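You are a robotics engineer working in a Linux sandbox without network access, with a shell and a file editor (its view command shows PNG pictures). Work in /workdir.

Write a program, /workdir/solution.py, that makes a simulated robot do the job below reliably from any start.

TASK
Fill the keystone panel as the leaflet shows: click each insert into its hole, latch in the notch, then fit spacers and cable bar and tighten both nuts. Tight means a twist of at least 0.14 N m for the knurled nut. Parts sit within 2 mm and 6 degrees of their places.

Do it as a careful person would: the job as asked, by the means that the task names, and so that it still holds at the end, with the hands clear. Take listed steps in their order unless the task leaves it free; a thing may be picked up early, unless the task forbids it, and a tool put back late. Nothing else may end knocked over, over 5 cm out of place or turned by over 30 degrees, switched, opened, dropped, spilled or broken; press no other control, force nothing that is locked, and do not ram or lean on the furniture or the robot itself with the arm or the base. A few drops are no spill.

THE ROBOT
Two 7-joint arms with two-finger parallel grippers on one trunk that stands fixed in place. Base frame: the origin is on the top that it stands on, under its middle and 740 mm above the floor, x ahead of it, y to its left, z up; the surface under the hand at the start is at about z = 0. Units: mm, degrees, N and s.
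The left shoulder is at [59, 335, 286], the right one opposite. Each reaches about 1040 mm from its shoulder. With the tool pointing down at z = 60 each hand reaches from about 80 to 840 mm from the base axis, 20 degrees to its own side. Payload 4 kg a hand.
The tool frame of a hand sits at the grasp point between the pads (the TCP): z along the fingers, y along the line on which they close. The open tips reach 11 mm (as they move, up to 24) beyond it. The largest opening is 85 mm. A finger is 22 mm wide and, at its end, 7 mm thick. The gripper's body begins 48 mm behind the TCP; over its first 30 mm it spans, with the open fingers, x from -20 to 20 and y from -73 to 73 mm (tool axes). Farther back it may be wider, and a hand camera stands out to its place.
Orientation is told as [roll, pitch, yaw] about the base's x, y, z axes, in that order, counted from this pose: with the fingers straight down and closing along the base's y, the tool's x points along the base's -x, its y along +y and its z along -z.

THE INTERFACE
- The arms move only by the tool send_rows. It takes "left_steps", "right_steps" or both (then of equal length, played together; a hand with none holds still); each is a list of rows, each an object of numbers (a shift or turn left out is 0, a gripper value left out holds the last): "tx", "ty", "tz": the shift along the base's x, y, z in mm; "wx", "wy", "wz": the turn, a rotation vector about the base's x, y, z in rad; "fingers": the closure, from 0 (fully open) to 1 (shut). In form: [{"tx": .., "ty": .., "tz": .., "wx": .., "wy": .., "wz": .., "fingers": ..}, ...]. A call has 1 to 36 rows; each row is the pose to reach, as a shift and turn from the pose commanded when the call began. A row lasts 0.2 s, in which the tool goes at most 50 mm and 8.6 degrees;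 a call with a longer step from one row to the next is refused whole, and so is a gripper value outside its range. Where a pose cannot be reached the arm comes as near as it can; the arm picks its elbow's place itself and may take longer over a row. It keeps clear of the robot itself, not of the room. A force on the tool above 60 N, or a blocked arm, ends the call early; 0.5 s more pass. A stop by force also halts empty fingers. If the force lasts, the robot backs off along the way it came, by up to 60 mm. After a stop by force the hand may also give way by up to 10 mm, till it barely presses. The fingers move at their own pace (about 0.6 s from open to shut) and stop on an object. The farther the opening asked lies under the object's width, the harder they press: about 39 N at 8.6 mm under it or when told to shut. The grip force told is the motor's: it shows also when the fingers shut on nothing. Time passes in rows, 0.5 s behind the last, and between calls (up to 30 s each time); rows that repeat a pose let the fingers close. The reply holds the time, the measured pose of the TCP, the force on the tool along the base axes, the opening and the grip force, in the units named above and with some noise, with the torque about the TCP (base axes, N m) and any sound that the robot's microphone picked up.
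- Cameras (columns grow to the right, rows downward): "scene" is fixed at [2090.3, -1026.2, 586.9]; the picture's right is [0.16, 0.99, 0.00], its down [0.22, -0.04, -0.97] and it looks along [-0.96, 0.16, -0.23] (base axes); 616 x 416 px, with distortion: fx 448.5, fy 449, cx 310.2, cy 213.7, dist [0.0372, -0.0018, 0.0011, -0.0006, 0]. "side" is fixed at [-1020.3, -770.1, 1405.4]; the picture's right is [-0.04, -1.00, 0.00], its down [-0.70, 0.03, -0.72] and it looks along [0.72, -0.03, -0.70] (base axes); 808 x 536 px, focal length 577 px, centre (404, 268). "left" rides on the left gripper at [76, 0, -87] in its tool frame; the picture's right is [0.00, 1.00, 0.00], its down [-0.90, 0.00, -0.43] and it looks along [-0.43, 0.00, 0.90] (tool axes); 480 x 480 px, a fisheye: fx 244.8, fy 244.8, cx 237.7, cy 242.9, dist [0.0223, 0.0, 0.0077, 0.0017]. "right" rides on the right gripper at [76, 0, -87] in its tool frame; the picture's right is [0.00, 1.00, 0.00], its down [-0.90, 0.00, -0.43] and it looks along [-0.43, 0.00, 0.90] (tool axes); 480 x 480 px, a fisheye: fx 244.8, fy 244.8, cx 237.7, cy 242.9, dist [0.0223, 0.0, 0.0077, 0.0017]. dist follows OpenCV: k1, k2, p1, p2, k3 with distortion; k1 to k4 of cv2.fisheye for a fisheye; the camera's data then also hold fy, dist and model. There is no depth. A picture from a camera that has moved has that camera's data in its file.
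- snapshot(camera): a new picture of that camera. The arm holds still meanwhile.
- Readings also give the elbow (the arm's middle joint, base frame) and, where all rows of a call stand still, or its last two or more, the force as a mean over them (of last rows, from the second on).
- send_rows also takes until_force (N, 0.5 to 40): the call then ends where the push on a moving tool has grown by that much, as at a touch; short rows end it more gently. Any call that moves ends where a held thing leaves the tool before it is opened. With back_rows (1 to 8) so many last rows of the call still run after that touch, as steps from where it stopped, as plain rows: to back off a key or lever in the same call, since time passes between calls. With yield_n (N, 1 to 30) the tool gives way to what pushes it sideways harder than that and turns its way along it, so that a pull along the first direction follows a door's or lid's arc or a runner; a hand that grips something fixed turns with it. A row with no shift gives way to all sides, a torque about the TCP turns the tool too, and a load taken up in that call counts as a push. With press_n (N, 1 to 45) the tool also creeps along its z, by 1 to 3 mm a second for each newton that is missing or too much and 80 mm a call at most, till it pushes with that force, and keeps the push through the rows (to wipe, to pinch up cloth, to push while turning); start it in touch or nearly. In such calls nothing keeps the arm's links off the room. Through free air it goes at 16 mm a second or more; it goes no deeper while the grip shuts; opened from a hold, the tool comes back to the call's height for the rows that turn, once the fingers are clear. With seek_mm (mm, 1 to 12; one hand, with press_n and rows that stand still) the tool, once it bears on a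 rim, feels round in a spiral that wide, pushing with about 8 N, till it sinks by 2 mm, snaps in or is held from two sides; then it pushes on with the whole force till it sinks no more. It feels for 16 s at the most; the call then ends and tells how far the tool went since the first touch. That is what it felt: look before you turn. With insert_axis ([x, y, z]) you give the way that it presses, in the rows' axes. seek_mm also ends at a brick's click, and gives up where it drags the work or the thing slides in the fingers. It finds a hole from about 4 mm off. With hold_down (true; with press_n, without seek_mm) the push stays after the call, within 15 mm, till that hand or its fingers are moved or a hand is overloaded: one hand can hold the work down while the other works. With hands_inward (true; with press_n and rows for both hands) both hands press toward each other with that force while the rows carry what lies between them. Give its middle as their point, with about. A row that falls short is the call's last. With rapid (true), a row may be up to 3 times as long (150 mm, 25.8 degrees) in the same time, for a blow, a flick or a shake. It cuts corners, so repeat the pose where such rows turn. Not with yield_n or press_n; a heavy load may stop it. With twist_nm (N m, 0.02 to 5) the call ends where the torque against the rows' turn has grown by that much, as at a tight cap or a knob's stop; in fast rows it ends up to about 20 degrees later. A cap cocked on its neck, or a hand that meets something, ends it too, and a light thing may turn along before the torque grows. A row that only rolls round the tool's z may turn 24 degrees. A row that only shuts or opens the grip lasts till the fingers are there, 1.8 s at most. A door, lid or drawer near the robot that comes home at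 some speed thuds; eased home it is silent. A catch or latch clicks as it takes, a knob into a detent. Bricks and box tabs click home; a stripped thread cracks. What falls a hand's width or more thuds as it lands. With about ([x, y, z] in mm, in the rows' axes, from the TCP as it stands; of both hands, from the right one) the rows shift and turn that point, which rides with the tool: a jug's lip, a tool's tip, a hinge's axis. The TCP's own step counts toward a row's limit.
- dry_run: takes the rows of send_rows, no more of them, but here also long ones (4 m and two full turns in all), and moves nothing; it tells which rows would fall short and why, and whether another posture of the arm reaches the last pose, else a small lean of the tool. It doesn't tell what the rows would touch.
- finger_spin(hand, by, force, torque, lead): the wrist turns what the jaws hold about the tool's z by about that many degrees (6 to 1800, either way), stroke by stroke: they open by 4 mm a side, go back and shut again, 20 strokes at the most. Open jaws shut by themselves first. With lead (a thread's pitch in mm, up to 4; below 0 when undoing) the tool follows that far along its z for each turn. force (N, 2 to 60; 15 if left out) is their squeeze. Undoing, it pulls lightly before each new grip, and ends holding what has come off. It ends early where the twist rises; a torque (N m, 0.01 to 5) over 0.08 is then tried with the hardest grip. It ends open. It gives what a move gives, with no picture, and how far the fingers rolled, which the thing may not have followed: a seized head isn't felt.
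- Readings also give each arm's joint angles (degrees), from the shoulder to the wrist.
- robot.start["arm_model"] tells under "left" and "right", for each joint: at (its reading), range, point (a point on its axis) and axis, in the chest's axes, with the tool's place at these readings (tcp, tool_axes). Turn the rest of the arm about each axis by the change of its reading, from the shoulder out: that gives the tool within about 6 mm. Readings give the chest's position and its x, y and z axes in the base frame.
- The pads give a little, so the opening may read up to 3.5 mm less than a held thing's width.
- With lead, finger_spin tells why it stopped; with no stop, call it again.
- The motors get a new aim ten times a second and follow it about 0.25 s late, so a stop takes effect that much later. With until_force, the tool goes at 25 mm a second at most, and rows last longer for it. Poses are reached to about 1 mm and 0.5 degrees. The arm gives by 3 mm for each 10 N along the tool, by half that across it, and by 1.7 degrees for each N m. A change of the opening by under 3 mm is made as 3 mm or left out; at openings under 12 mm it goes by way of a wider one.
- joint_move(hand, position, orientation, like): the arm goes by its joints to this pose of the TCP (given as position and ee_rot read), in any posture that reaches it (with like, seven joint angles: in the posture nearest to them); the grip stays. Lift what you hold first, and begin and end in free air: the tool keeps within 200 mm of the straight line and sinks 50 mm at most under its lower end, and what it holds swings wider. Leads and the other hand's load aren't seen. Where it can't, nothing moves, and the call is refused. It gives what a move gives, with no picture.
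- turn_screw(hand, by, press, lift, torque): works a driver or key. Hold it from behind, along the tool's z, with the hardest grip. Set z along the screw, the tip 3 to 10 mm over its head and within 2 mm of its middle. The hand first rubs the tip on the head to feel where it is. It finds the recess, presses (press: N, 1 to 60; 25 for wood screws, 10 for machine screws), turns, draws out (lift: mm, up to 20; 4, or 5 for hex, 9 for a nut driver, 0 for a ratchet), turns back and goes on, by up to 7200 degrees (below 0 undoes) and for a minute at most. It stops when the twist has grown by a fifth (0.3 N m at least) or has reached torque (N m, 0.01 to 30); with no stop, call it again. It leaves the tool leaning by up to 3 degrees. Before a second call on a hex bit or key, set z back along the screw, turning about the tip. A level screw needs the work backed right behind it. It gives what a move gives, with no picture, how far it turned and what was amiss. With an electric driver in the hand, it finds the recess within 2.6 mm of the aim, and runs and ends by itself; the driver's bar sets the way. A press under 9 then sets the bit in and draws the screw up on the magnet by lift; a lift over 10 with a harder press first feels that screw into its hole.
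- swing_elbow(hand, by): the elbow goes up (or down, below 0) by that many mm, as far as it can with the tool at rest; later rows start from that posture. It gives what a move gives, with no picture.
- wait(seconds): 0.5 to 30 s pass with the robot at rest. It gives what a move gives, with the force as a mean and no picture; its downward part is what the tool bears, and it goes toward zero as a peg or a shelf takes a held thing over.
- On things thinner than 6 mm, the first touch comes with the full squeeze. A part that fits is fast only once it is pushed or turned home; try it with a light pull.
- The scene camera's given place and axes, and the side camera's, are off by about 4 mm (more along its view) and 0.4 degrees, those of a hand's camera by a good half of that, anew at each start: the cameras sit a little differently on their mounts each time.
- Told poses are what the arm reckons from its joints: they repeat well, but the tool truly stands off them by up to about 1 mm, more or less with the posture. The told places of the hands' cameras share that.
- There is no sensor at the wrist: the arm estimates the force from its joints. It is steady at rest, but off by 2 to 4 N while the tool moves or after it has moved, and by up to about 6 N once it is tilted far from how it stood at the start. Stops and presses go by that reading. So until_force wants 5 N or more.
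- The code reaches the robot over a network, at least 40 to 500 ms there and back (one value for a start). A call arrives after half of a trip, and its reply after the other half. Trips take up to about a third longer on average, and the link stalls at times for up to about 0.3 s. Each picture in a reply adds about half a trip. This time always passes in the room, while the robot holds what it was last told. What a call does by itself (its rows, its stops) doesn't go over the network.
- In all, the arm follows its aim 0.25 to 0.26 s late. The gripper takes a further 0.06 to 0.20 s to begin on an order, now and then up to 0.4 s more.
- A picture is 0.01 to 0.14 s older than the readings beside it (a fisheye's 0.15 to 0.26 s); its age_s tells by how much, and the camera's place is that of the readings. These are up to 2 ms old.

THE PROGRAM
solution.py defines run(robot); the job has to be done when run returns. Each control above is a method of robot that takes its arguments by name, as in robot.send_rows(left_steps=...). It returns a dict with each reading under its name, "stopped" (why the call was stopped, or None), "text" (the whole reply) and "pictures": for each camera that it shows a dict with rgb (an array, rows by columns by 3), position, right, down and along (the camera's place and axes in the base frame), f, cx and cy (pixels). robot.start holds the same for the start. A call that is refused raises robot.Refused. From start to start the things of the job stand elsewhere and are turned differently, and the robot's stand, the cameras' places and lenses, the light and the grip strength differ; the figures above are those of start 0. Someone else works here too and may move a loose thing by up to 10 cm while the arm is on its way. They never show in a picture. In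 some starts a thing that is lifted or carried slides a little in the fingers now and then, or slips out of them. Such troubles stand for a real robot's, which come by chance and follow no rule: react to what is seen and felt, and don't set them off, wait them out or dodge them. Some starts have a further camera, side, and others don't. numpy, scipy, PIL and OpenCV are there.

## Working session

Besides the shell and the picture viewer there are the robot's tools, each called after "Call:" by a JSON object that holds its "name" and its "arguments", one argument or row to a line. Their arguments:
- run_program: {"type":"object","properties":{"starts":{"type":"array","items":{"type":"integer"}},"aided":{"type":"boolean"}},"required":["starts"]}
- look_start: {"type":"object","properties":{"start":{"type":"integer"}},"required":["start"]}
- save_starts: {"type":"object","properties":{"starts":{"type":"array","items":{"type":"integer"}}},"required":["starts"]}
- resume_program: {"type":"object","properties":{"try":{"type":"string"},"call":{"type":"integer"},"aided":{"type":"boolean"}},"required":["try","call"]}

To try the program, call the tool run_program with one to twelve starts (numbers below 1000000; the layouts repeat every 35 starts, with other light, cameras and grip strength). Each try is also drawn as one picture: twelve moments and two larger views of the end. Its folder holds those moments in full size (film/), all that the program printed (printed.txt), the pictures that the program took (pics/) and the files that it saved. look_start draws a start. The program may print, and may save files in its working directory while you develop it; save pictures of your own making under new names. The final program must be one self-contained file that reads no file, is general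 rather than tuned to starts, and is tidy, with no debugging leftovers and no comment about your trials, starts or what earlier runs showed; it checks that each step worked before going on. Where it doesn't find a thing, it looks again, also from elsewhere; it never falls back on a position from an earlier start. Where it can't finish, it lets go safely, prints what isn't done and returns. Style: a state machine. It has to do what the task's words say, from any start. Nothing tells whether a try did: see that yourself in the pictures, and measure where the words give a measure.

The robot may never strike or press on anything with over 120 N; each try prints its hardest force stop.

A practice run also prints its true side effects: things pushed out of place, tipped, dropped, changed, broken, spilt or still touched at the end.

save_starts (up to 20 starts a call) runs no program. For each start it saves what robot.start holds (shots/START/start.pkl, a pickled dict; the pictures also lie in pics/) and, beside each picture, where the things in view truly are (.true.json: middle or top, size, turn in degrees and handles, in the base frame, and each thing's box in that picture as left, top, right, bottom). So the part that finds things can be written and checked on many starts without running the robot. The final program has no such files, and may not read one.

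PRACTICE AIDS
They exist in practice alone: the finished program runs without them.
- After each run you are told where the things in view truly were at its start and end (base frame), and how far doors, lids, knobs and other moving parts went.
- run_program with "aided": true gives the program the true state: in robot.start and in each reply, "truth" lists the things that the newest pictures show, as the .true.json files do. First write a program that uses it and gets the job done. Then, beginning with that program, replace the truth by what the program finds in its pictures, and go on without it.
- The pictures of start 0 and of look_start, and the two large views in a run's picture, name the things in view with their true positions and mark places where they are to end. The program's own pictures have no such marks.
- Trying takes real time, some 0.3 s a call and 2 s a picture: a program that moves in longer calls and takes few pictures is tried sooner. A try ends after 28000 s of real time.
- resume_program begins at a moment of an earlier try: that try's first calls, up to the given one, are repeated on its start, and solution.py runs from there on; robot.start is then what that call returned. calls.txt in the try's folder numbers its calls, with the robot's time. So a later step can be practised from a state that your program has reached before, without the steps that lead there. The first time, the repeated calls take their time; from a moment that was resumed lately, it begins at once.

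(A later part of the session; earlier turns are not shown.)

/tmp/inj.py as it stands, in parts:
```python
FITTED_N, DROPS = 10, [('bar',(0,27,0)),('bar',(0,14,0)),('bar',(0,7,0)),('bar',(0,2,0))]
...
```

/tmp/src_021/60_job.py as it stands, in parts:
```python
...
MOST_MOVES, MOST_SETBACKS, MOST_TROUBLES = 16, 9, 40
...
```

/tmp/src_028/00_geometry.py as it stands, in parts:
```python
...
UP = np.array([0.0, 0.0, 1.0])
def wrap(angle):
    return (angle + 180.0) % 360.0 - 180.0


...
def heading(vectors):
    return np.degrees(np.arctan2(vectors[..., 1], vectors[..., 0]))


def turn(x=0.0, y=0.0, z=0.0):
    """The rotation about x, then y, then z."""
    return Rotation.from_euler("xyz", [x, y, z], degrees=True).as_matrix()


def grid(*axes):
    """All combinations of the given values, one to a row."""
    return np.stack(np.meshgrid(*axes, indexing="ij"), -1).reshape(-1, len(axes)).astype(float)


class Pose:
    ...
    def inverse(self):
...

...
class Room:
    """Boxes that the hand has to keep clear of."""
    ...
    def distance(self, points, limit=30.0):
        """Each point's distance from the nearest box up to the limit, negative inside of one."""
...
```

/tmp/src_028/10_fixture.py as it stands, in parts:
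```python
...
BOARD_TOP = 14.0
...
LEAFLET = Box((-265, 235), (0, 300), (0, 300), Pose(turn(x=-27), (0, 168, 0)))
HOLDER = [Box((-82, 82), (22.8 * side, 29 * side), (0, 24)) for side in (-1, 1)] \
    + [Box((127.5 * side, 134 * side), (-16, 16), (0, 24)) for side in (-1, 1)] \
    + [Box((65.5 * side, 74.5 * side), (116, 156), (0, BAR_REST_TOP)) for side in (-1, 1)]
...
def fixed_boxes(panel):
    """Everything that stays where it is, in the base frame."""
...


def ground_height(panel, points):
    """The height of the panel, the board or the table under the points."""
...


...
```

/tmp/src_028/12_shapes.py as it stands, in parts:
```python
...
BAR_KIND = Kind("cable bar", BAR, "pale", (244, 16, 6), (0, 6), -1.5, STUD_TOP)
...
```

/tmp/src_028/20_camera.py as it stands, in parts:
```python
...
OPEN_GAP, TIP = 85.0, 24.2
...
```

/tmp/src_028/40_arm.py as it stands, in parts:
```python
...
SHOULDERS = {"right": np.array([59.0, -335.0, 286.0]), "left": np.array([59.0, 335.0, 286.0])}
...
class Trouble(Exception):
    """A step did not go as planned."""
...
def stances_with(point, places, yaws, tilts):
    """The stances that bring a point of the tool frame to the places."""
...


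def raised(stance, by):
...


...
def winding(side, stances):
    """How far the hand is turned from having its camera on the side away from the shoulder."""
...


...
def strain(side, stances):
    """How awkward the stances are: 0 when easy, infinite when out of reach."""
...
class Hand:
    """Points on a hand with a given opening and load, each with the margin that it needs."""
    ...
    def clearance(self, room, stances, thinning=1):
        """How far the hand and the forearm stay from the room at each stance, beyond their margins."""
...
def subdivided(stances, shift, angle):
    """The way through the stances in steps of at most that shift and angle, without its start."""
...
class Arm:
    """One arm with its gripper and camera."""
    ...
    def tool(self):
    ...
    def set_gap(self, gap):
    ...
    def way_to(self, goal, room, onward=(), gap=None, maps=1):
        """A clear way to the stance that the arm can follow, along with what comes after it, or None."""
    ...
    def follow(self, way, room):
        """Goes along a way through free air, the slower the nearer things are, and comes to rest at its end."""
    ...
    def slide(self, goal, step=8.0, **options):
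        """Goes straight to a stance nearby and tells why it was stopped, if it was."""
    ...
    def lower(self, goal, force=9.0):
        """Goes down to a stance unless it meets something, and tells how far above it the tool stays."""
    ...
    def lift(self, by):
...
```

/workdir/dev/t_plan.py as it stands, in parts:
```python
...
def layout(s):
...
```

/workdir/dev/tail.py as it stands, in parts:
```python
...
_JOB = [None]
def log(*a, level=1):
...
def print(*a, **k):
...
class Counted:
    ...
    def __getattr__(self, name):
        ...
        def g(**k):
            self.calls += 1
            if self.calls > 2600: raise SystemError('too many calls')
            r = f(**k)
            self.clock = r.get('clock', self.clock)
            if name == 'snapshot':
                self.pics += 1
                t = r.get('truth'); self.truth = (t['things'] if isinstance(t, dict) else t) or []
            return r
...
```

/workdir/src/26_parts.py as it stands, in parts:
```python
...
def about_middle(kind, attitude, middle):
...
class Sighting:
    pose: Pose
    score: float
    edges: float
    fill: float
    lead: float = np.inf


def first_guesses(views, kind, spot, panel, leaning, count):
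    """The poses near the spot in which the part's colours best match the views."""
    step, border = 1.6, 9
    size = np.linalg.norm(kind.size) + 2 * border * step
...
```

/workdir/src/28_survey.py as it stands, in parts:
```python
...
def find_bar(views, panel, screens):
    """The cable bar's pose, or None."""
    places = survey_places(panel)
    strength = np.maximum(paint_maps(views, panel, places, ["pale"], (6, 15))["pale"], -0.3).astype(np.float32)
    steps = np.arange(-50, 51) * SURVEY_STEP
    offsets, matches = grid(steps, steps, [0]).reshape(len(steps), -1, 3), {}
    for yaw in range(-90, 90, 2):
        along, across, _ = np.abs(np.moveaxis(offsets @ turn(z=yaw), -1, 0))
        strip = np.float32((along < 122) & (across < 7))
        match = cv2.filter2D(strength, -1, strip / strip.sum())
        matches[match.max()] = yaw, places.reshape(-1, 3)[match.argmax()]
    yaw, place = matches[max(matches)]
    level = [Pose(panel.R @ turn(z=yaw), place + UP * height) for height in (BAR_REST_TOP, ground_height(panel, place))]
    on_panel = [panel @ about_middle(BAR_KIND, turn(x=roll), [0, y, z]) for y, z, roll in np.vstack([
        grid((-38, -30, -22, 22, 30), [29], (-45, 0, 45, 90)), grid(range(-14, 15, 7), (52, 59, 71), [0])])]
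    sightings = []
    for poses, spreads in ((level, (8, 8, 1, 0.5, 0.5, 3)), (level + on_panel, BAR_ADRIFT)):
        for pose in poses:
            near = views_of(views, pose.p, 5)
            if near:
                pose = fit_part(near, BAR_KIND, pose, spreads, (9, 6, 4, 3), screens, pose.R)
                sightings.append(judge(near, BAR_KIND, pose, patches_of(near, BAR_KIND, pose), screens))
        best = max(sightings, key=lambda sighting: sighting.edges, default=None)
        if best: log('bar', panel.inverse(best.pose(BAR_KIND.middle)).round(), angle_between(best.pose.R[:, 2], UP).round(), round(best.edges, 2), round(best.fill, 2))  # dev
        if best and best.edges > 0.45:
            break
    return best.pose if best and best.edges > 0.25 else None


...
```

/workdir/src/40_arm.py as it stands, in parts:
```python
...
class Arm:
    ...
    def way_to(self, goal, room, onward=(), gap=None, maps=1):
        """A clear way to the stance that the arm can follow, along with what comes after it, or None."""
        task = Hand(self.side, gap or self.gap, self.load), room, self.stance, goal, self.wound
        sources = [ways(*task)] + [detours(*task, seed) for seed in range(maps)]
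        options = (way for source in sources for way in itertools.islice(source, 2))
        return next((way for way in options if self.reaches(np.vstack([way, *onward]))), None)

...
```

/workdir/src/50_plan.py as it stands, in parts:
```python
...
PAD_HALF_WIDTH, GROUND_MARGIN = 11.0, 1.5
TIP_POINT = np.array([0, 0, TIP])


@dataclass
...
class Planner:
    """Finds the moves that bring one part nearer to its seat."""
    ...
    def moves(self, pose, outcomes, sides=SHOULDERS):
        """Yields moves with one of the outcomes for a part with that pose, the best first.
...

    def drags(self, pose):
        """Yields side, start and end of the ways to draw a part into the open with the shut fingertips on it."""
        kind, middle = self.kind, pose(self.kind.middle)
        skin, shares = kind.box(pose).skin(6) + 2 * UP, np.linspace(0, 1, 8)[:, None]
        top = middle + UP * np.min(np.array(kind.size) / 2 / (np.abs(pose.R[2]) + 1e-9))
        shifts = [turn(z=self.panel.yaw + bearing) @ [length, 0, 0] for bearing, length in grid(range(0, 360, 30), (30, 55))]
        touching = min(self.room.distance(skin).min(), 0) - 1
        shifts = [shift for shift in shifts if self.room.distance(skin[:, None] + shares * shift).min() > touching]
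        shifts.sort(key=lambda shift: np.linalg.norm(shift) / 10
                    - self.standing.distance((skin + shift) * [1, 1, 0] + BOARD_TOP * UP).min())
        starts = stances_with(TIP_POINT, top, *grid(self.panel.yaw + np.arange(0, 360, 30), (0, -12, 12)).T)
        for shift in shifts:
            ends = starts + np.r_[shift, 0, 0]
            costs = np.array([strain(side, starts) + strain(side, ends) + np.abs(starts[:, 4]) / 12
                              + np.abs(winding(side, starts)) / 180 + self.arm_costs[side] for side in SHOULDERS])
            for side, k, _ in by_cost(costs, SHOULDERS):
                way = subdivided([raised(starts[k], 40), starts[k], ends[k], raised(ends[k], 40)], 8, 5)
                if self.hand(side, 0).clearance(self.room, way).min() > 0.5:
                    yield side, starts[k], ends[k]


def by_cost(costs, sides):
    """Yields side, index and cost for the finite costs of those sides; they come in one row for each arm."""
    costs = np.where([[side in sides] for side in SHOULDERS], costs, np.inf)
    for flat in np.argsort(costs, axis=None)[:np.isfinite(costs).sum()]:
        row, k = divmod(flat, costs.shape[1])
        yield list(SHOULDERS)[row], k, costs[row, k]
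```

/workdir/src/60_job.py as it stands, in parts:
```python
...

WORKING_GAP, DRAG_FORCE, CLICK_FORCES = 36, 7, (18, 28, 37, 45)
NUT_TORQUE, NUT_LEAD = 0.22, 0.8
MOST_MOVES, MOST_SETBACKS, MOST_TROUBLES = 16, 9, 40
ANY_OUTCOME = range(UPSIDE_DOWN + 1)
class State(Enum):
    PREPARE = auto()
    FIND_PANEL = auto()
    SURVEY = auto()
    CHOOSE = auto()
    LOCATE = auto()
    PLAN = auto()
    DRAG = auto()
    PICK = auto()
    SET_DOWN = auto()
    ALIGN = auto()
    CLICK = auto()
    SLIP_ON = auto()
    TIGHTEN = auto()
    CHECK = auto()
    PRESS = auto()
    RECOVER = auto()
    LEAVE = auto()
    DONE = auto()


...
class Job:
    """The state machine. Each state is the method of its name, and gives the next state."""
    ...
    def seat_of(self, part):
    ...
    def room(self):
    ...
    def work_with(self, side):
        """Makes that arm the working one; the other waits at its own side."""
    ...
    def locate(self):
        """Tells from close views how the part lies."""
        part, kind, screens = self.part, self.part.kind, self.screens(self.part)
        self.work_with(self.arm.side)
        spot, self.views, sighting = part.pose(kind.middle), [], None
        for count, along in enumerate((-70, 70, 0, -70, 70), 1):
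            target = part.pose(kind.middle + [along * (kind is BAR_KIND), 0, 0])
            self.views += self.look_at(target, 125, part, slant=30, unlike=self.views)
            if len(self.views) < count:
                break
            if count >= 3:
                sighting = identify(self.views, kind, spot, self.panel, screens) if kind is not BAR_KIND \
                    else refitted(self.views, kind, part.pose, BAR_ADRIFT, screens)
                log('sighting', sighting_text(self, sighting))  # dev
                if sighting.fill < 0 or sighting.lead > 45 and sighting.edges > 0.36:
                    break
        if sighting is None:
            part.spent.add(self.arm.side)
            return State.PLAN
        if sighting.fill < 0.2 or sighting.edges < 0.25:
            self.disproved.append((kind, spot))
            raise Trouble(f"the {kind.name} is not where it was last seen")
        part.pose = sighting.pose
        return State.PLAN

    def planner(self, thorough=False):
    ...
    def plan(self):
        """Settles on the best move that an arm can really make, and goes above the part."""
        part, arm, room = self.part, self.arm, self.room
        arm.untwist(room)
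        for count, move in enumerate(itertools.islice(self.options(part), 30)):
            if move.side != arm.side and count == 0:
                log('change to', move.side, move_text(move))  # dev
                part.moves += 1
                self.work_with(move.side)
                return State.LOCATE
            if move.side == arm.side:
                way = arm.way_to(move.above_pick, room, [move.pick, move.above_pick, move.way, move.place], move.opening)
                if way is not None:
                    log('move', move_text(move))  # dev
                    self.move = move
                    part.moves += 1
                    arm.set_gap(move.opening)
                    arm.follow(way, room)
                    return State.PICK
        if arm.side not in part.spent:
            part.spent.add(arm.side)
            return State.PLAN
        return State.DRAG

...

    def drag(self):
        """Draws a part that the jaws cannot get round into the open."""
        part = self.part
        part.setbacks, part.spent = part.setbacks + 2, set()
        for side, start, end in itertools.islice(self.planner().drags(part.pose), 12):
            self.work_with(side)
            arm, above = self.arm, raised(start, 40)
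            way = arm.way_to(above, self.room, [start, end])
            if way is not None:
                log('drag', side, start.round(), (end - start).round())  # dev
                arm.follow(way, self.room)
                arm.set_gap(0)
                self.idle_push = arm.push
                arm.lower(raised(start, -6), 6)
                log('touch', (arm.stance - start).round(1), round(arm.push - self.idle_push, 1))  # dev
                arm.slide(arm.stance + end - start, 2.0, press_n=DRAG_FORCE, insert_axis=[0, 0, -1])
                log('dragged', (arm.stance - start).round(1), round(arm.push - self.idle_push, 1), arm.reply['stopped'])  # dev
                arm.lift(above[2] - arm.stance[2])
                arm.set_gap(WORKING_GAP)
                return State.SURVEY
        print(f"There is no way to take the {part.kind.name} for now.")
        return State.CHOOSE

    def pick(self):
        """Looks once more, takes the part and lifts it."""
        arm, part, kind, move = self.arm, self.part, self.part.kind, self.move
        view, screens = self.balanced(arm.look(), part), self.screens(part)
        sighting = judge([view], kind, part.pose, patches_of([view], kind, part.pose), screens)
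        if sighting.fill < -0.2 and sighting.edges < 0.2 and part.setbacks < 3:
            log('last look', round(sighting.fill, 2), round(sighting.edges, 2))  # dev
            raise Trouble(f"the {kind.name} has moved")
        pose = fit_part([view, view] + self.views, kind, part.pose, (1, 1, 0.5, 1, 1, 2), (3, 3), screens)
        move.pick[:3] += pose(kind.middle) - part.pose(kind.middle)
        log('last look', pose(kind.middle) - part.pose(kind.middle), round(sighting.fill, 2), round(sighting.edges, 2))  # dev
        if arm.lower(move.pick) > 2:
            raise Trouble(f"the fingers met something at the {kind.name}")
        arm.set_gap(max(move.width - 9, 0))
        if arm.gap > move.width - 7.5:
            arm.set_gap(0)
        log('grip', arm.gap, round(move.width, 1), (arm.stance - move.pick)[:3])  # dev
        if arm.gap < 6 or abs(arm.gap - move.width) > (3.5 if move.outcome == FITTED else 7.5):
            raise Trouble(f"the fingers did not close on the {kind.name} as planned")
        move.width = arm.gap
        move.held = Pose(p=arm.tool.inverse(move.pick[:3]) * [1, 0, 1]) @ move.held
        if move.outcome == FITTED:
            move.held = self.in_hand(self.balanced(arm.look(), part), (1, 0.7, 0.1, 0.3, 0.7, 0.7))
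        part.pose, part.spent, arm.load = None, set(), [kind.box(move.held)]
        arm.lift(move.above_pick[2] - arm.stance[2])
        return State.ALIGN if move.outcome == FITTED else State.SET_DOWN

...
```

```bash
cd /workdir; grep -v "claim" runs/029_start108/log.txt | grep -E "DROP|!!|survey|sighting|move|bar \[|drag|touch|check" | cut -c1-150 | head -34
```

```text
    bar [  1. 136.  27.] 0.0 0.55 1.14
    survey 10 [('cab', (1, 136, 27)), ('nut', (244, 64, 21)), ('nut', (324, 6, 6))]
    sighting [  1.7 135.4  27. ] tilt 2 yaw -0 e 0.50 f 1.09 lead inf
    move right out 0 pick [471.  36.  47. 180.   0.] place [470. -99.  79. 180.   0.] w 16 o 28 c 0.3
    DROP at [  0.  27. 121.]
!! ALIGN: injected slip
    bar [ 0. 28. 26.] 0.0 0.61 0.57
    survey 10 [('cab', (0, 28, 26)), ('nut', (245, 63, 22)), ('nut', (324, 5, 8))]
    sighting [ 0.1 27.6 25.5] tilt 1 yaw -0 e 0.65 f 0.67 lead inf
    drag right [470. -72.  53. 240.   0.] [27. 48.  0.  0.  0.]
    touch [  -0.6   -0.9   -1.1 -360.2   -0.1] 1.6
    dragged [  26.2   43.1  -14.7 -359.8   -0.4] 9.1 None
    bar [ 2. 35. 25.] 0.0 0.25 0.02
    bar [ -4. -31.  19.] 30.0 0.43 -0.37
    survey 10 [('cab', (-4, -31, 19)), ('nut', (-103, 29, 23)), ('nut', (324, 5, 7))]
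    sighting [ -4.2 -29.7  10.6] tilt 18 yaw 0 e 0.56 f -0.33 lead inf
!! LOCATE: the cable bar is not where it was last seen
    bar [ 2. 35. 26.] 0.0 0.27 0.12
    bar [ 2. 34. 22.] 47.0 0.42 0.58
    survey 10 [('cab', (2, 34, 22)), ('nut', (245, 64, 21)), ('nut', (324, 6, 7))]
    sighting [ 2.3 33.  22.8] tilt 47 yaw -0 e 0.61 f 0.87 lead inf
    drag right [472. -66.  51. 210.   0.] [-0. 30.  0.  0.  0.]
    touch [  -0.7   -0.2    1.8 -359.7    0. ] 0.4
    dragged [  -0.2   29.6   -3.4 -359.9   -0.2] 1.3 None
    bar [ 2. 48. 17.] 0.0 0.42 1.34
    bar [ 2. 49. 17.] 24.0 0.54 1.41
    survey 10 [('cab', (2, 49, 17)), ('nut', (245, 64, 22)), ('nut', (324, 5, 8))]
    sighting [ 2.1 46.8 17.2] tilt 1 yaw 2 e 0.47 f 0.78 lead inf
    drag right [472. -52.  44. 210.   0.] [15. 26.  0.  0.  0.]
    touch [   0.2   -0.5   -0.6 -360.    -0.2] -0.3
    dragged [  14.7   25.    -6.7 -360.     0. ] 1.0 None
    bar [ 2. 48. 16.] 0.0 0.4 1.18
    bar [ 2. 48. 17.] 7.0 0.41 1.19
    survey 10 [('cab', (2, 48, 17)), ('nut', (245, 64, 21)), ('nut', (323, 5, 9))]
```

```bash
cd /workdir; grep -n "^DRAG" runs/029_start108/log.txt | cut -c1-100; grep -v "claim" runs/029_start108/log.txt | grep -E "drag|touch|bar \[|sighting" | cut -c1-150 | sed -n '24,44p'; sed -n '/^DRAG/=' runs/029_start108/log.txt | head -1; awk 'NR>=836' runs/029_start108/calls.txt | grep -n press_n | cut -c1-260 | head -5
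```

```text
38:DRAG cable bar call 127 pic 35 t 1208.4 cpu 6 right J[ 39  46   7  86 -17  56 -38]
70:DRAG cable bar call 216 pic 61 t 1302.1 cpu 16 right J[43 44  3 92 19 63 38]
88:DRAG cable bar call 263 pic 74 t 1349.8 cpu 21 right J[41 46 -3 89 39 44 78]
104:DRAG cable bar call 310 pic 87 t 1400.0 cpu 25 right J[ 37  46 -10  89  46  47  74]
122:DRAG cable bar call 359 pic 100 t 1455.2 cpu 30 right J[ 21  38  -1 102   2  40 111]
    bar [ 2. 48. 17.] 7.0 0.41 1.19
    sighting [ 2.8 45.1 16.4] tilt 0 yaw 2 e 0.47 f 0.76 lead inf
    drag right [472. -54.  44. 210.   0.] [15. 26.  0.  0.  0.]
    touch [   0.3    0.2    0.2 -359.9    0. ] 1.2
    dragged [  14.    24.7   -5.7 -359.9   -0.1] 6.2 None
    bar [ 2. 46. 17.] 0.0 0.45 1.0
    bar [ 2. 46. 17.] 0.0 0.45 1.0
    sighting [ 2.7 45.6 17.4] tilt 0 yaw 2 e 0.47 f 0.90 lead inf
    drag right [472. -53.  45. 210.   0.] [15. 26.  0.  0.  0.]
    touch [  -0.2    0.5   -0.6 -359.8   -0. ] 1.1
    dragged [  14.7   25.    -6.8 -359.8   -0.2] 6.6 None
    bar [ 3. 46. 17.] 0.0 0.43 1.35
    bar [  6. -35.  27.] 105.0 0.49 -0.29
    sighting [  6.9 -38.1  25.6] tilt 100 yaw 0 e 0.32 f -0.85 lead inf
    bar [ 3. 46. 17.] 0.0 0.41 1.2
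    bar [ -2. -31.  21.] 30.0 0.45 -0.33
    sighting [  1.  -30.   10.7] tilt 18 yaw 0 e 0.56 f -0.34 lead inf
    bar [ 3. 45. 18.] 0.0 0.45 0.98
    bar [ 3. 46. 18.] 20.0 0.48 1.01
    sighting [ 2.8 45.6 19. ] tilt 8 yaw 2 e 0.10 f -0.96 lead inf
    bar [66. 65. 17.] 0.0 0.41 1.22
38
```

```bash
cd /workdir; head -3 runs/029_start108/calls.txt; grep -n "" runs/029_start108/calls.txt | sed -n '1100,1112p' | cut -c1-200; cat > solution.py <<'E'
def run(robot):
    def show(t,r): print(t,r['right_position'],r['right_ft_force'],r['right_torque'],r['right_finger_gap'],r['stopped'])
    show('start',robot.start)
    r=robot.send_rows(right_steps=[{}]*5,press_n=15,insert_axis=[0,0,-1]);show('press',r)
    robot.snapshot(camera='right')
    for i in range(3):
        r=robot.send_rows(right_steps=[{'ty':0.8*k} for k in range(1,7)],press_n=15,insert_axis=[0,0,-1]);show('drag',r)
    robot.snapshot(camera='right')
    r=robot.send_rows(right_steps=[{'tz':10*k} for k in range(1,4)]);show('up',r)
    robot.snapshot(camera='right')
E
```

```text
1 0.1 s dry_run
2 4.2 s send_rows
3 4.3 s dry_run
1100:1100 1348.2 s dry_run
1101:1101 1349.8 s send_rows
1102:1102 1349.8 s snapshot
1103:1103 1350.2 s dry_run
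1104:1104 1354.7 s send_rows
1105:1105 1355.9 s send_rows
1106:1106 1358.2 s send_rows
1107:1107 1359.5 s send_rows
1108:1108 1363.2 s send_rows
1109:1109 1365.1 s send_rows
1110:1110 1366.3 s send_rows
1111:1111 1366.4 s dry_run
1112:1112 1371.1 s send_rows
```

Call:
{"name": "resume_program", "arguments": {
  "try": "029_start108",
  "call": 1107
}}

```text
start 108: the program ran to its end; ended at 1368 s after 8 calls; force stops 0; side effects: none; picture: runs/030_start108/film.png
truly, at the start (base frame, mm): bar spacer middle [664.0, -146.0, 20.0], turned -15.0 degrees; bar spacer middle [520.0, -191.0, 20.0], turned 25.0 degrees; cable bar middle [470.0, 36.0, 26.0], turned 0.0 degrees; panel jack middle [678.0, 31.0, 23.0], turned -59.0 degrees; panel jack middle [276.0, -10.0, 23.0], turned 116.0 degrees; panel jack middle [330.0, -26.0, 31.0], turned 12.0 degrees; coax coupler middle [498.0, -26.0, 31.0], turned -5.0 degrees; panel jack middle [207.0, -166.0, 9.0], turned -43.0 degrees; panel jack middle [721.0, -80.0, 23.0], turned -92.0 degrees; panel jack middle [146.0, -61.0, 9.0], turned 119.0 degrees; blanking insert middle [562.0, -189.0, 9.0], turned -49.0 degrees; knurled nut middle [714.0, -36.0, 22.0], turned -174.0 degrees; knurled nut middle [793.0, -94.0, 8.0], turned 38.0 degrees; keystone panel leaflet middle [466.0, 190.0, 133.0], turned -4.0 degrees; keystone panel middle [470.0, -100.0, 41.0], turned 0.0 degrees; panel work board middle [470.0, -38.0, 14.0], turned 0.0 degrees
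truly, at the end (base frame, mm): bar spacer middle [581.0, -100.0, 36.0], turned -16.0 degrees; bar spacer middle [357.0, -100.0, 36.0], turned 35.0 degrees; cable bar middle [471.0, -52.0, 17.0], turned 2.0 degrees; panel jack middle [386.0, -100.0, 32.0], turned 0.0 degrees; panel jack middle [410.0, -100.0, 32.0], turned 0.0 degrees; panel jack middle [434.0, -100.0, 32.0], turned 0.0 degrees; coax coupler middle [458.0, -100.0, 32.0], turned 0.0 degrees; panel jack middle [482.0, -100.0, 32.0], turned 0.0 degrees; panel jack middle [506.0, -100.0, 32.0], turned 0.0 degrees; panel jack middle [530.0, -100.0, 32.0], turned 1.0 degrees; blanking insert middle [554.0, -100.0, 26.0], turned 0.0 degrees; knurled nut middle [714.0, -36.0, 22.0], turned -174.0 degrees; knurled nut middle [793.0, -94.0, 8.0], turned 38.0 degrees; panel work board middle [470.0, -38.0, 14.0], turned 0.0 degrees; keystone panel middle [470.0, -100.0, 41.0], turned 0.0 degrees; keystone panel leaflet middle [466.0, 190.0, 133.0], turned -4.0 degrees
start [471.8, -52.6, 43.9] [-0.4, 0.7, 0.8] [-0.13, -0.09, -0.03] 0.0 stopped in row 3 (right hand): the force on the tool changed by as much as was asked; the commanded pose now lies on the row's line, as far along as the tool got
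press [471.9, -52.6, 43.8] [-4.6, -2.1, 15.2] [-0.17, -0.01, 0.0] 0.0 None
drag [472.5, -51.1, 43.8] [-3.7, -5.7, 15.8] [-0.36, 0.01, 0.08] 0.0 None
drag [473.3, -47.3, 43.9] [-2.3, -7.8, 15.5] [-0.28, -0.06, -0.05] 0.0 None
drag [474.0, -42.8, 43.9] [-1.5, -7.7, 15.1] [-0.4, 0.07, 0.01] 0.0 None
up [471.4, -38.7, 65.9] [-0.5, -0.3, 1.3] [0.09, -0.05, -0.1] 0.0 None
```

```bash
cd /workdir; python - <<'E'
def sub(f,a,b,n=1):
    s=open(f).read();assert s.count(a)>=1,(f,a);open(f,'w').write(s.replace(a,b,n))
def between(f,a,b,new):
    s=open(f).read();i=s.index(a);j=s.index(b,i);open(f,'w').write(s[:i]+new+s[j:])
f='src/50_plan.py'
between(f,'    def drags(self, pose):','\n\ndef by_cost','''    def shoves(self, pose):
        """Yields side, opening, start and end of ways to push a part into the open with a finger, the best first."""
        kind, box = self.kind, self.kind.box(pose)
        skin, body, shares = box.skin(5), Room([box]), np.linspace(0, 1, 8)[:, None]
        touching = min(self.room.distance(skin + 2 * UP).min(), 0) - 1
        shifts = [turn(z=self.panel.yaw + bearing) @ [length, 0, 0] for bearing, length in grid(range(0, 360, 30), (25, 45))]
        shifts = [shift for shift in shifts if self.room.distance(skin[:, None] + 2 * UP + shares * shift).min() > touching]
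        shifts.sort(key=lambda shift: np.linalg.norm(shift) / 12
                    - self.standing.distance((skin + shift) * [1, 1, 0] + BOARD_TOP * UP).mean())
        for shift, along in itertools.product(shifts, (0, -100, 100, -112, 112) if kind is BAR_KIND else [0]):
            centre, (ahead, aside, _) = pose(kind.middle + [along, 0, 0]), turn(z=heading(shift)).T
            facing = skin[np.abs((skin - centre) @ aside) < PAD_HALF_WIDTH]
            face = centre + ahead * (((facing - centre) @ ahead).min() - 1.5)
            heights = np.arange(ground_height(self.panel, face) + GROUND_MARGIN, facing[:, 2].max() - 2, 2)
            height, yaw, tilt = grid(heights, heading(shift) + np.array([-90, 90]), (0, -10, 10)).T
            for gap, offset in SHOVING_GAPS if len(heights) else ():
                tips = (face + offset * ahead) * [1, 1, 0] + np.outer(height, UP)
                starts = stances_with(TIP_POINT, tips, yaw, tilt)
                ends = starts + np.r_[shift, 0, 0]
                costs = np.array([strain(side, starts) + strain(side, ends) + np.abs(tilt) / 10 + height / 4
                                  + np.abs(winding(side, starts)) / 180 + self.arm_costs[side] for side in SHOULDERS])
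                for side, k, _ in by_cost(costs, SHOULDERS):
                    hand, down = self.hand(side, gap), raised(starts[k], np.array([0, 10, 25, 40]))
                    if all(hand.clearance(room, way).min() > 0.3 for room, way in (
                            (self.room, down), (body, down), (self.room, subdivided([starts[k], ends[k]], 6, 5)),
                            (self.room, raised(ends[k], np.array([10, 25, 40]))))):
                        yield side, gap, starts[k], ends[k]
''')
sub(f,'''TIP_POINT = np.array([0, 0, TIP])
''','''TIP_POINT = np.array([0, 0, TIP])
SHOVING_GAPS = ((0, -7), (30, 15), (17, -15.5), (25, -19.5))    # with the TCP's place ahead of the face that pushes
''')
f='src/60_job.py'
sub(f,'DRAG = auto()','SHOVE = auto()')
sub(f,'State.DRAG','State.SHOVE')
between(f,'    def drag(self):','    def pick(self):','''    def shove(self):
        """Pushes a part that the jaws cannot get round into the open."""
        part = self.part
        part.setbacks, part.spent = part.setbacks + 1, set()
        for side, gap, start, end in itertools.islice(self.planner().shoves(part.pose), 12):
            self.work_with(side)
            arm, above = self.arm, raised(start, 40)
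            way = arm.way_to(above, self.room, [start, end], gap)
            if way is not None:
                log('shove', side, gap, self.panel.inverse(start[:3]).round(), start[3:], (end - start).round())  # dev
                arm.set_gap(gap)
                arm.follow(way, self.room)
                end = raised(end, arm.lower(start))
                log('lowered', wrap(arm.stance - start).round(1))  # dev
                arm.slide(end, 3.0, until_force=14)
                log('shoved', wrap(arm.stance - start).round(1), arm.reply['stopped'])  # dev
                arm.lift(40)
                arm.set_gap(WORKING_GAP)
                return State.SURVEY
        print(f"There is no way to take the {part.kind.name} for now.")
        part.setbacks += 2
        return State.CHOOSE

''')
sub(f,'''WORKING_GAP, DRAG_FORCE, CLICK_FORCES = 36, 7, (18, 28, 37, 45)''','''WORKING_GAP, CLICK_FORCES = 36, (18, 28, 37, 45)''')
sub(f,'= 16, 9, 40','= 16, 12, 40')
sub(f,'''        if sighting.fill < 0.2 or sighting.edges < 0.25:''','''        if sighting.merit < 0.42 or sighting.edges < 0.25:''')
sub(f,'''if sighting.fill < 0 or sighting.lead''','''if sighting.fill < -0.1 or sighting.lead''')
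f='src/26_parts.py'
sub(f,'''    lead: float = np.inf
''','''    lead: float = np.inf

    @property
    def merit(self):
        return self.edges + 0.3 * self.fill
''')
f='src/28_survey.py'
sub(f,'key=lambda sighting: sighting.edges, default=None)','key=lambda sighting: sighting.merit, default=None)')
sub(f,'if best and best.edges > 0.45:','if best and best.merit > 0.7:')
sub(f,'if best and best.edges > 0.25 else None','if best and best.merit > 0.42 else None')
sub(f,'grid((-38, -30, -22, 22, 30), [29], (-45, 0, 45, 90))','grid((-40, -33, -22, 22, 33), [26], (-45, 0, 45, 90))')
s=open('src/40_arm.py').read()
s=s.replace('Hand(self.side, gap or self.gap, self.load)','Hand(self.side, self.gap if gap is None else gap, self.load)')
open('src/40_arm.py','w').write(s)
E
cat > /tmp/t4.py <<'E'
exec(open('/workdir/dev/t_plan.py').read().split("if __name__")[0])
P,parts=layout(3)
boxes=fixed_boxes(P)+[q[0].box(q[2],.3) for q in parts[:10]]
for y,z,roll in ((47,17,0),(40,17,0),(34,22,-47),(27,27,0),(21,27,0),(-27,27,0),(-40,12,40),(8,57,-25)):
    pose=P@about_middle(BAR_KIND,turn(x=roll),[1,y,z]);pl=Planner(BAR_KIND,parts[10][2],P,boxes,{'right':0,'left':8});t=time.time()
    print(y,z,roll,'grip' if next(pl.moves(pose,[0]),None) else '',[(s,g,P.inverse(a[:3]).round().tolist(),a[3:].round().tolist(),(b-a)[:2].round().tolist()) for s,g,a,b in itertools.islice(pl.shoves(pose),1)],round(time.time()-t,1))
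E
python /tmp/t4.py
```

```text
47 17 0  [('right', 0, [127.0, 31.0, 41.0], [210.0, -10.0], [-12.0, 22.0])] 2.0
40 17 0  [('right', 0, [-129.0, 29.0, 42.0], [-60.0, 0.0], [39.0, 22.0])] 3.1
34 22 -47  [('right', 30, [1.0, 40.0, 50.0], [180.0, 0.0], [0.0, 25.0])] 0.1
27 27 0  [('right', 0, [-131.0, 20.0, 49.0], [-60.0, -10.0], [39.0, 22.0])] 10.0
21 27 0  [('right', 0, [-130.0, 25.0, 47.0], [-90.0, -10.0], [25.0, 0.0])] 19.1
-27 27 0  [('left', 0, [-131.0, -20.0, 49.0], [60.0, -10.0], [39.0, -23.0])] 9.1
-40 12 40  [('right', 0, [-130.0, -40.0, 40.0], [-90.0, 0.0], [25.0, 0.0])] 1.8
8 57 -25  [('right', 0, [1.0, -9.0, 80.0], [180.0, 0.0], [0.0, 45.0])] 0.2
```

```bash
cd /workdir; python - <<'E'
def sub(f,a,b,n=1):
    s=open(f).read();assert s.count(a)>=1,(f,a);open(f,'w').write(s.replace(a,b,n))
def between(f,a,b,new):
    s=open(f).read();i=s.index(a);j=s.index(b,i);open(f,'w').write(s[:i]+new+s[j:])
f='src/50_plan.py'
between(f,'    def shoves(self, pose):','\n\ndef by_cost','''    def shifts(self, pose):
        """The free ways in which a part can slide, those that lead farthest into the open first."""
        skin, shares = self.kind.box(pose).skin(5) + 2 * UP, np.linspace(0, 1, 8)[:, None]
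        touching = min(self.room.distance(skin).min(), 0) - 1
        bearings = pose.yaw + np.arange(0, 360, 90) if self.kind is BAR_KIND else self.panel.yaw + np.arange(0, 360, 30)
        shifts = [turn(z=bearing) @ [length, 0, 0] for bearing, length in grid(bearings, (25, 45))]
        middle = pose(self.kind.middle) * [1, 1, 0] + BOARD_TOP * UP
        return sorted((shift for shift in shifts if self.room.distance(skin[:, None] + shares * shift).min() > touching),
                      key=lambda shift: np.linalg.norm(shift) / 12 - self.standing.distance(middle + shift, 35))

    def shoves(self, pose):
        """Yields side, opening, start and end of ways to push a part into the open with a finger, the best first."""
        kind, box = self.kind, self.kind.box(pose)
        skin, body = box.skin(5), Room([box])
        for shift, along in itertools.product(self.shifts(pose), (0, -98, 98, -112, 112) if kind is BAR_KIND else [0]):
            centre, (ahead, aside, _) = pose(kind.middle + [along, 0, 0]), turn(z=heading(shift)).T
            facing = skin[np.abs((skin - centre) @ aside) < PAD_HALF_WIDTH]
            face = centre + ahead * (((facing - centre) @ ahead).min() - 1.5)
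            heights = np.arange(facing[:, 2].min() + GROUND_MARGIN, facing[:, 2].max() - 2, 1.5)
            height, yaw, tilt = grid(heights, heading(shift) + np.array([-90, 90]), (0, -10, 10)).T
            for gap, offset in SHOVING_GAPS:
                starts = stances_with(TIP_POINT, (face + offset * ahead) * [1, 1, 0] + np.outer(height, UP), yaw, tilt)
                ends, hands = starts + np.r_[shift, 0, 0], {side: self.hand(side, gap) for side in SHOULDERS}
                fits = np.minimum(*(hands["right"].clearance(room, starts) for room in (self.room, body))) > 0.3
                costs = np.array([strain(side, starts) + strain(side, ends) + np.abs(tilt) / 10 + height / 4
                                  + np.abs(winding(side, starts)) / 180 + self.arm_costs[side] for side in SHOULDERS])
                for side, k, _ in by_cost(np.where(fits, costs, np.inf), SHOULDERS):
                    way = subdivided([raised(starts[k], 40), starts[k], ends[k], raised(ends[k], 40)], 6, 5)
                    if min(hands[side].clearance(self.room, way).min(), hands[side].clearance(body, way[:7]).min()) > 0.3:
                        yield side, gap, starts[k], ends[k]
''')
E
python /tmp/t4.py
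```

```text
47 17 0  [('right', 0, [-130.0, 47.0, 40.0], [-90.0, 0.0], [25.0, 0.0])] 0.3
40 17 0  [('right', 0, [-130.0, 40.0, 40.0], [-90.0, 0.0], [25.0, 0.0])] 0.3
34 22 -47  [('right', 30, [1.0, 40.0, 49.0], [180.0, 0.0], [0.0, 45.0])] 0.1
27 27 0  [('right', 0, [-130.0, 27.0, 50.0], [-90.0, 0.0], [25.0, 0.0])] 0.6
21 27 0  [('right', 0, [-130.0, 25.0, 49.0], [-90.0, -10.0], [25.0, 0.0])] 0.3
-27 27 0  [('right', 0, [-130.0, -27.0, 50.0], [-90.0, 0.0], [25.0, 0.0])] 0.6
-40 12 40  [('right', 0, [-130.0, -36.0, 40.0], [-90.0, -10.0], [25.0, 0.0])] 0.9
8 57 -25  [('right', 0, [1.0, -9.0, 78.0], [180.0, 0.0], [0.0, 45.0])] 0.0
```

```bash
cd /workdir; python - <<'E'
def sub(f,a,b,n=1):
    s=open(f).read();assert s.count(a)>=1,(f,a);open(f,'w').write(s.replace(a,b,n))
f='src/50_plan.py'
sub(f,'grid(bearings, (25, 45))]','grid(bearings, (25, 40, 55))]')
sub(f,'''key=lambda shift: np.linalg.norm(shift) / 12 - self.standing.distance(middle + shift, 35))''','''key=lambda shift: abs(np.linalg.norm(shift) - self.kind.size[0] / 4) / 12
                      - self.standing.distance(middle + shift, 35))''')
sub(f,'(0, -98, 98, -112, 112) if','(0, -60, 60, -110, 110) if')
E
cat > inj.sh <<'E'
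#!/bin/bash
# ./inj.sh N "[('bar',0.5)]"
cd /workdir; (echo "FITTED_N, DROPS = $1, $2"; echo "MOST_MOVES, MOST_SETBACKS = 40, ${3:-30}"; cat dev/inject.py) > /tmp/inj.py; ./build.sh dev /tmp/inj.py
E
./inj.sh 10 "[('bar',(0,27,0)),('bar',(0,14,0)),('bar',(0,7,0)),('bar',(0,2,0))]" 24
```

```text
2151 solution.py
```

Call:
{"name": "resume_program", "arguments": {
  "try": "021_start108",
  "call": 836,
  "aided": true
}}

```text
start 108: the program ran to its end; ended at 2470 s after 1033 calls; force stops 0; side effects: none; picture: runs/031_start108/film.png
truly, at the start (base frame, mm): bar spacer middle [664.0, -146.0, 20.0], turned -15.0 degrees; bar spacer middle [520.0, -191.0, 20.0], turned 25.0 degrees; cable bar middle [470.0, 36.0, 26.0], turned 0.0 degrees; panel jack middle [678.0, 31.0, 23.0], turned -59.0 degrees; panel jack middle [276.0, -10.0, 23.0], turned 116.0 degrees; panel jack middle [330.0, -26.0, 31.0], turned 12.0 degrees; coax coupler middle [498.0, -26.0, 31.0], turned -5.0 degrees; panel jack middle [207.0, -166.0, 9.0], turned -43.0 degrees; panel jack middle [721.0, -80.0, 23.0], turned -92.0 degrees; panel jack middle [146.0, -61.0, 9.0], turned 119.0 degrees; blanking insert middle [562.0, -189.0, 9.0], turned -49.0 degrees; knurled nut middle [714.0, -36.0, 22.0], turned -174.0 degrees; knurled nut middle [793.0, -94.0, 8.0], turned 38.0 degrees; keystone panel leaflet middle [466.0, 190.0, 133.0], turned -4.0 degrees; keystone panel middle [470.0, -100.0, 41.0], turned 0.0 degrees; panel work board middle [470.0, -38.0, 14.0], turned 0.0 degrees
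truly, at the end (base frame, mm): bar spacer middle [582.0, -99.0, 36.0], turned -17.0 degrees; bar spacer middle [358.0, -99.0, 36.0], turned 33.0 degrees; cable bar middle [469.0, -99.0, 59.0], turned 0.0 degrees; panel jack middle [386.0, -100.0, 32.0], turned 0.0 degrees; panel jack middle [410.0, -100.0, 32.0], turned 0.0 degrees; panel jack middle [434.0, -100.0, 32.0], turned 0.0 degrees; coax coupler middle [458.0, -100.0, 32.0], turned 0.0 degrees; panel jack middle [482.0, -100.0, 32.0], turned 0.0 degrees; panel jack middle [506.0, -100.0, 32.0], turned 0.0 degrees; panel jack middle [530.0, -100.0, 32.0], turned 0.0 degrees; blanking insert middle [554.0, -100.0, 26.0], turned 0.0 degrees; knurled nut middle [358.0, -99.0, 69.0], turned -114.0 degrees; knurled nut middle [582.0, -100.0, 69.0], turned 115.0 degrees; panel work board middle [470.0, -38.0, 14.0], turned 0.0 degrees; keystone panel middle [470.0, -100.0, 41.0], turned 0.0 degrees; keystone panel leaflet middle [466.0, 190.0, 133.0], turned -4.0 degrees
ALIGN: injected slip
ALIGN: injected slip
ALIGN: injected slip
ALIGN: injected slip
LOCATE: the nut is not where it was last seen
SET_DOWN: the right arm was stopped: stopped in row 8 (right hand): the held thing left the tool; the commanded pose is now the measured one
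PICK: the right arm was stopped as it rose: stopped in row 4 (right hand): the held thing left the tool; the commanded pose is now the measured one
The panel is filled and both nuts are tight.
calls 1030 pics 263 t 2469.5 cpu 62
```

```bash
cd /workdir; grep -v "claim" runs/031_start108/log.txt | grep -E "DROP|!!|sighting|move|shove|lowered" | cut -c1-150 | head -48
```

```text
    sighting [  1.8 135.5  26. ] tilt 7 yaw -0 e 0.55 f 1.19 lead inf err [0.9 0.4 0. ] true tilt 0 yaw 0.0
    move right out 0 pick [471.  36.  46. 180.   0.] place [469. -99.  79. 180.   0.] w 16 o 28 c 0.3
    DROP at [  0.  27. 121.]
!! ALIGN: injected slip
    sighting [-0.6 26.8 25.1] tilt 0 yaw -0 e 0.71 f 0.71 lead inf err [-1.2 -0.3  0.1] true tilt 0 yaw 0.0
    shove right 0 [130.  26.  50.] [269.79   0.  ] [-55.   0.   0.   0.   0.]
    lowered [0.2 0.4 0.3 0.  0.1]
    shoved [-54.8   0.1   1.6   0.    0.2] None
    sighting [ 0.8 23.6 25.2] tilt 4 yaw 2 e 0.55 f 0.23 lead inf err [ 1.2 -0.4  0.2] true tilt 4 yaw 3.0
    shove right 0 [131.  29.  50.] [-87.51   0.  ] [-55.  -2.   0.   0.   0.]
    lowered [-0.2  0.6 -0.1  0.   0. ]
    shoved [-53.9  -3.    2.3   0.   -0.1] None
    sighting [-5.6 22.9 25. ] tilt 4 yaw 3 e 0.60 f 0.20 lead inf err [ 0.7 -0.2  0. ] true tilt 4 yaw 3.0
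    shove right 0 [125.  30.  49.] [-86.86   0.  ] [-55.  -3.   0.   0.   0.]
    lowered [-0.3 -0.  -0.2 -0.1  0. ]
    shoved [-53.1  -3.2   2.6  -0.2   0. ] None
    sighting [-12.7  22.3  24.8] tilt 5 yaw 3 e 0.50 f 0.32 lead inf err [ 0.7  0.2 -0.2] true tilt 4 yaw 4.0
    shove right 0 [118.  30.  50.] [-86.58   0.  ] [-55.  -3.   0.   0.   0.]
    lowered [ 0.7 -0.2  0.2 -0.   0. ]
    shoved [-54.1  -4.1   2.6  -0.1   0. ] None
    sighting [-20.5  22.2  24.2] tilt 6 yaw 3 e 0.52 f 0.20 lead inf err [ 1.9  0.1 -0.8] true tilt 4 yaw 4.0
    shove right 0 [110.  30.  49.] [-86.61   0.  ] [-55.  -3.   0.   0.   0.]
    lowered [ 0.4  0.5  0.6 -0.2  0. ]
    shoved [-54.2  -3.8   3.1   0.3   0.1] None
    sighting [-25.5  22.1  24.4] tilt 4 yaw 4 e 0.53 f 0.16 lead inf err [ 0.9 -1.  -0.6] true tilt 4 yaw 3.0
    shove left 0 [-139.   -0.   49.] [183.58  10.  ] [-3. 55.  0.  0.  0.]
    lowered [ 0.4  0.6  0.2 -0.1  0. ]
    shoved [-4.5 53.7  0.4  0.   0. ] None
    sighting [-27.3  82.   17. ] tilt 1 yaw 12 e 0.45 f 0.99 lead inf err [ 0.9 -0.1 -0. ] true tilt 0 yaw 12.0
    move right out 0 pick [442. -17.  40. 192.   0.] place [469. -99.  82. 180.   0.] w 16 o 28 c 0.2
    DROP at [  0.  14. 124.]
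!! ALIGN: injected slip
    sighting [-0.2 50.2 17.3] tilt 2 yaw -3 e 0.53 f 1.20 lead inf err [-0.9  0.1  0.3] true tilt 0 yaw -3.0
    shove right 30 [ 0. 56. 41.] [177.43   0.  ] [ 2. 55.  0.  0.  0.]
    lowered [-0.3 -0.  -0.5 -0.2  0.1]
    shoved [ 2.7 55.3 -0.4  0.3  0.1] None
    sighting [ 0.7 66.9 17.3] tilt 0 yaw -3 e 0.50 f 1.00 lead inf err [-0.  -0.1  0.3] true tilt 0 yaw -3.0
    move right out 0 pick [470. -32.  40. 177.   0.] place [469. -99.  81. 180.   0.] w 16 o 28 c 0.3
    DROP at [  0.   7. 123.]
!! ALIGN: injected slip
    sighting [-0.4 46.1 22.4] tilt 93 yaw 5 e 0.58 f 0.86 lead inf err [-0.1  0.1  0.4] true tilt 90 yaw 4.0
    shove right 0 [ 0. 34. 49.] [184.5   0. ] [-4. 55.  0.  0.  0.]
    lowered [ 0.4 -0.4  0.2 -0.2 -0.1]
    shoved [-5.  55.3  0.5 -0.2  0. ] None
    sighting [-1.3 56.9 16.8] tilt 2 yaw 4 e 0.59 f 1.22 lead inf err [ 0.  -0.2 -0.2] true tilt 0 yaw 4.0
    move right out 0 pick [468. -42.  40. 184.   0.] place [469. -99.  82. 180.   0.] w 16 o 23 c 0.2
    DROP at [  0.   1. 124.]
!! ALIGN: injected slip
```

```bash
cd /workdir; python - <<'E'
def sub(f,a,b,n=1):
    s=open(f).read();assert s.count(a)>=1,(f,a);open(f,'w').write(s.replace(a,b,n))
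f='src/60_job.py'
sub(f,'''                end = raised(end, arm.lower(start))
                log('lowered', wrap(arm.stance - start).round(1))  # dev
                arm.slide(end, 3.0, until_force=14)
''','''                end = raised(end, arm.lower(raised(start, -3), 6) - 2.3)
                log('lowered', wrap(arm.stance - start).round(1))  # dev
                arm.slide(end, 3.0, until_force=14)
''')
f='src/10_fixture.py'
sub(f,'''(22.8 * side, 29 * side), (0, 24))''','''(22.8 * side, 29 * side), (0, 22.5))''')
sub(f,'''(-16, 16), (0, 24))''','''(-16, 16), (0, 22.5))''')
E
cat > dev/inject_all.py <<'E'

MOST_MOVES, MOST_SETBACKS, MOST_TROUBLES = 16, 12, 60
_DROPPED = set()
_init = Job.__init__
def _job_init(self, robot):
    _init(self, robot); _JOB[0] = self
Job.__init__ = _job_init
_follow = Arm.follow
def _drop_follow(self, way, room):
    job = _JOB[0]
    if self.load and job.move.outcome == 0 and not job.move.undone and id(job.part) not in _DROPPED and np.linalg.norm((way[-1] - job.move.above_place)[:3]) < 1:
        _DROPPED.add(id(job.part))
        rng = np.random.default_rng(int(self.tool.p.sum() * 100) % 2 ** 31)
        far = np.linalg.norm(way[:, :2] - way[-1, :2], axis=1)
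        k = np.flatnonzero(far <= rng.uniform(2, 40))[0]
        _follow(self, way[:k + 1], room)
        log('DROP', job.part.kind.name, 'at', job.panel.inverse((self.tool @ job.move.held)(job.part.kind.middle)).round())
        self.set_gap(self.gap + 6); self.set_gap(0)
        raise Trouble('injected slip')
    _follow(self, way, room)
Arm.follow = _drop_follow
_survey = Job.survey
def _logged_survey(self):
    seen = {}
    look = self.look_at
    def spy(*a, **k):
        r = look(*a, **k)
        for t in self.robot.truth: seen[tuple(t['centre'])] = t
        return r
    self.look_at = spy
    try: return _survey(self)
    finally:
        del self.look_at
        fitted = [self.seat_of(p)(p.kind.middle) for p in self.parts if p.fitted]
        known = [p.pose(p.kind.middle) for p in self.parts if p.pose]
        log('UNSEEN', [(t['name'], self.panel.inverse(t['centre']).round().tolist(), t['tilt']) for t in seen.values()
                       if 'keystone' not in t['name'] and 'board' not in t['name'] and not any(np.linalg.norm(m - t['centre']) < 10 for m in known)])
Job.survey = _logged_survey
E
./build.sh dev dev/inject_all.py; sed -i 's/if self.calls > 2600/if self.calls > 3800/' solution.py
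```

```text
2157 solution.py
```

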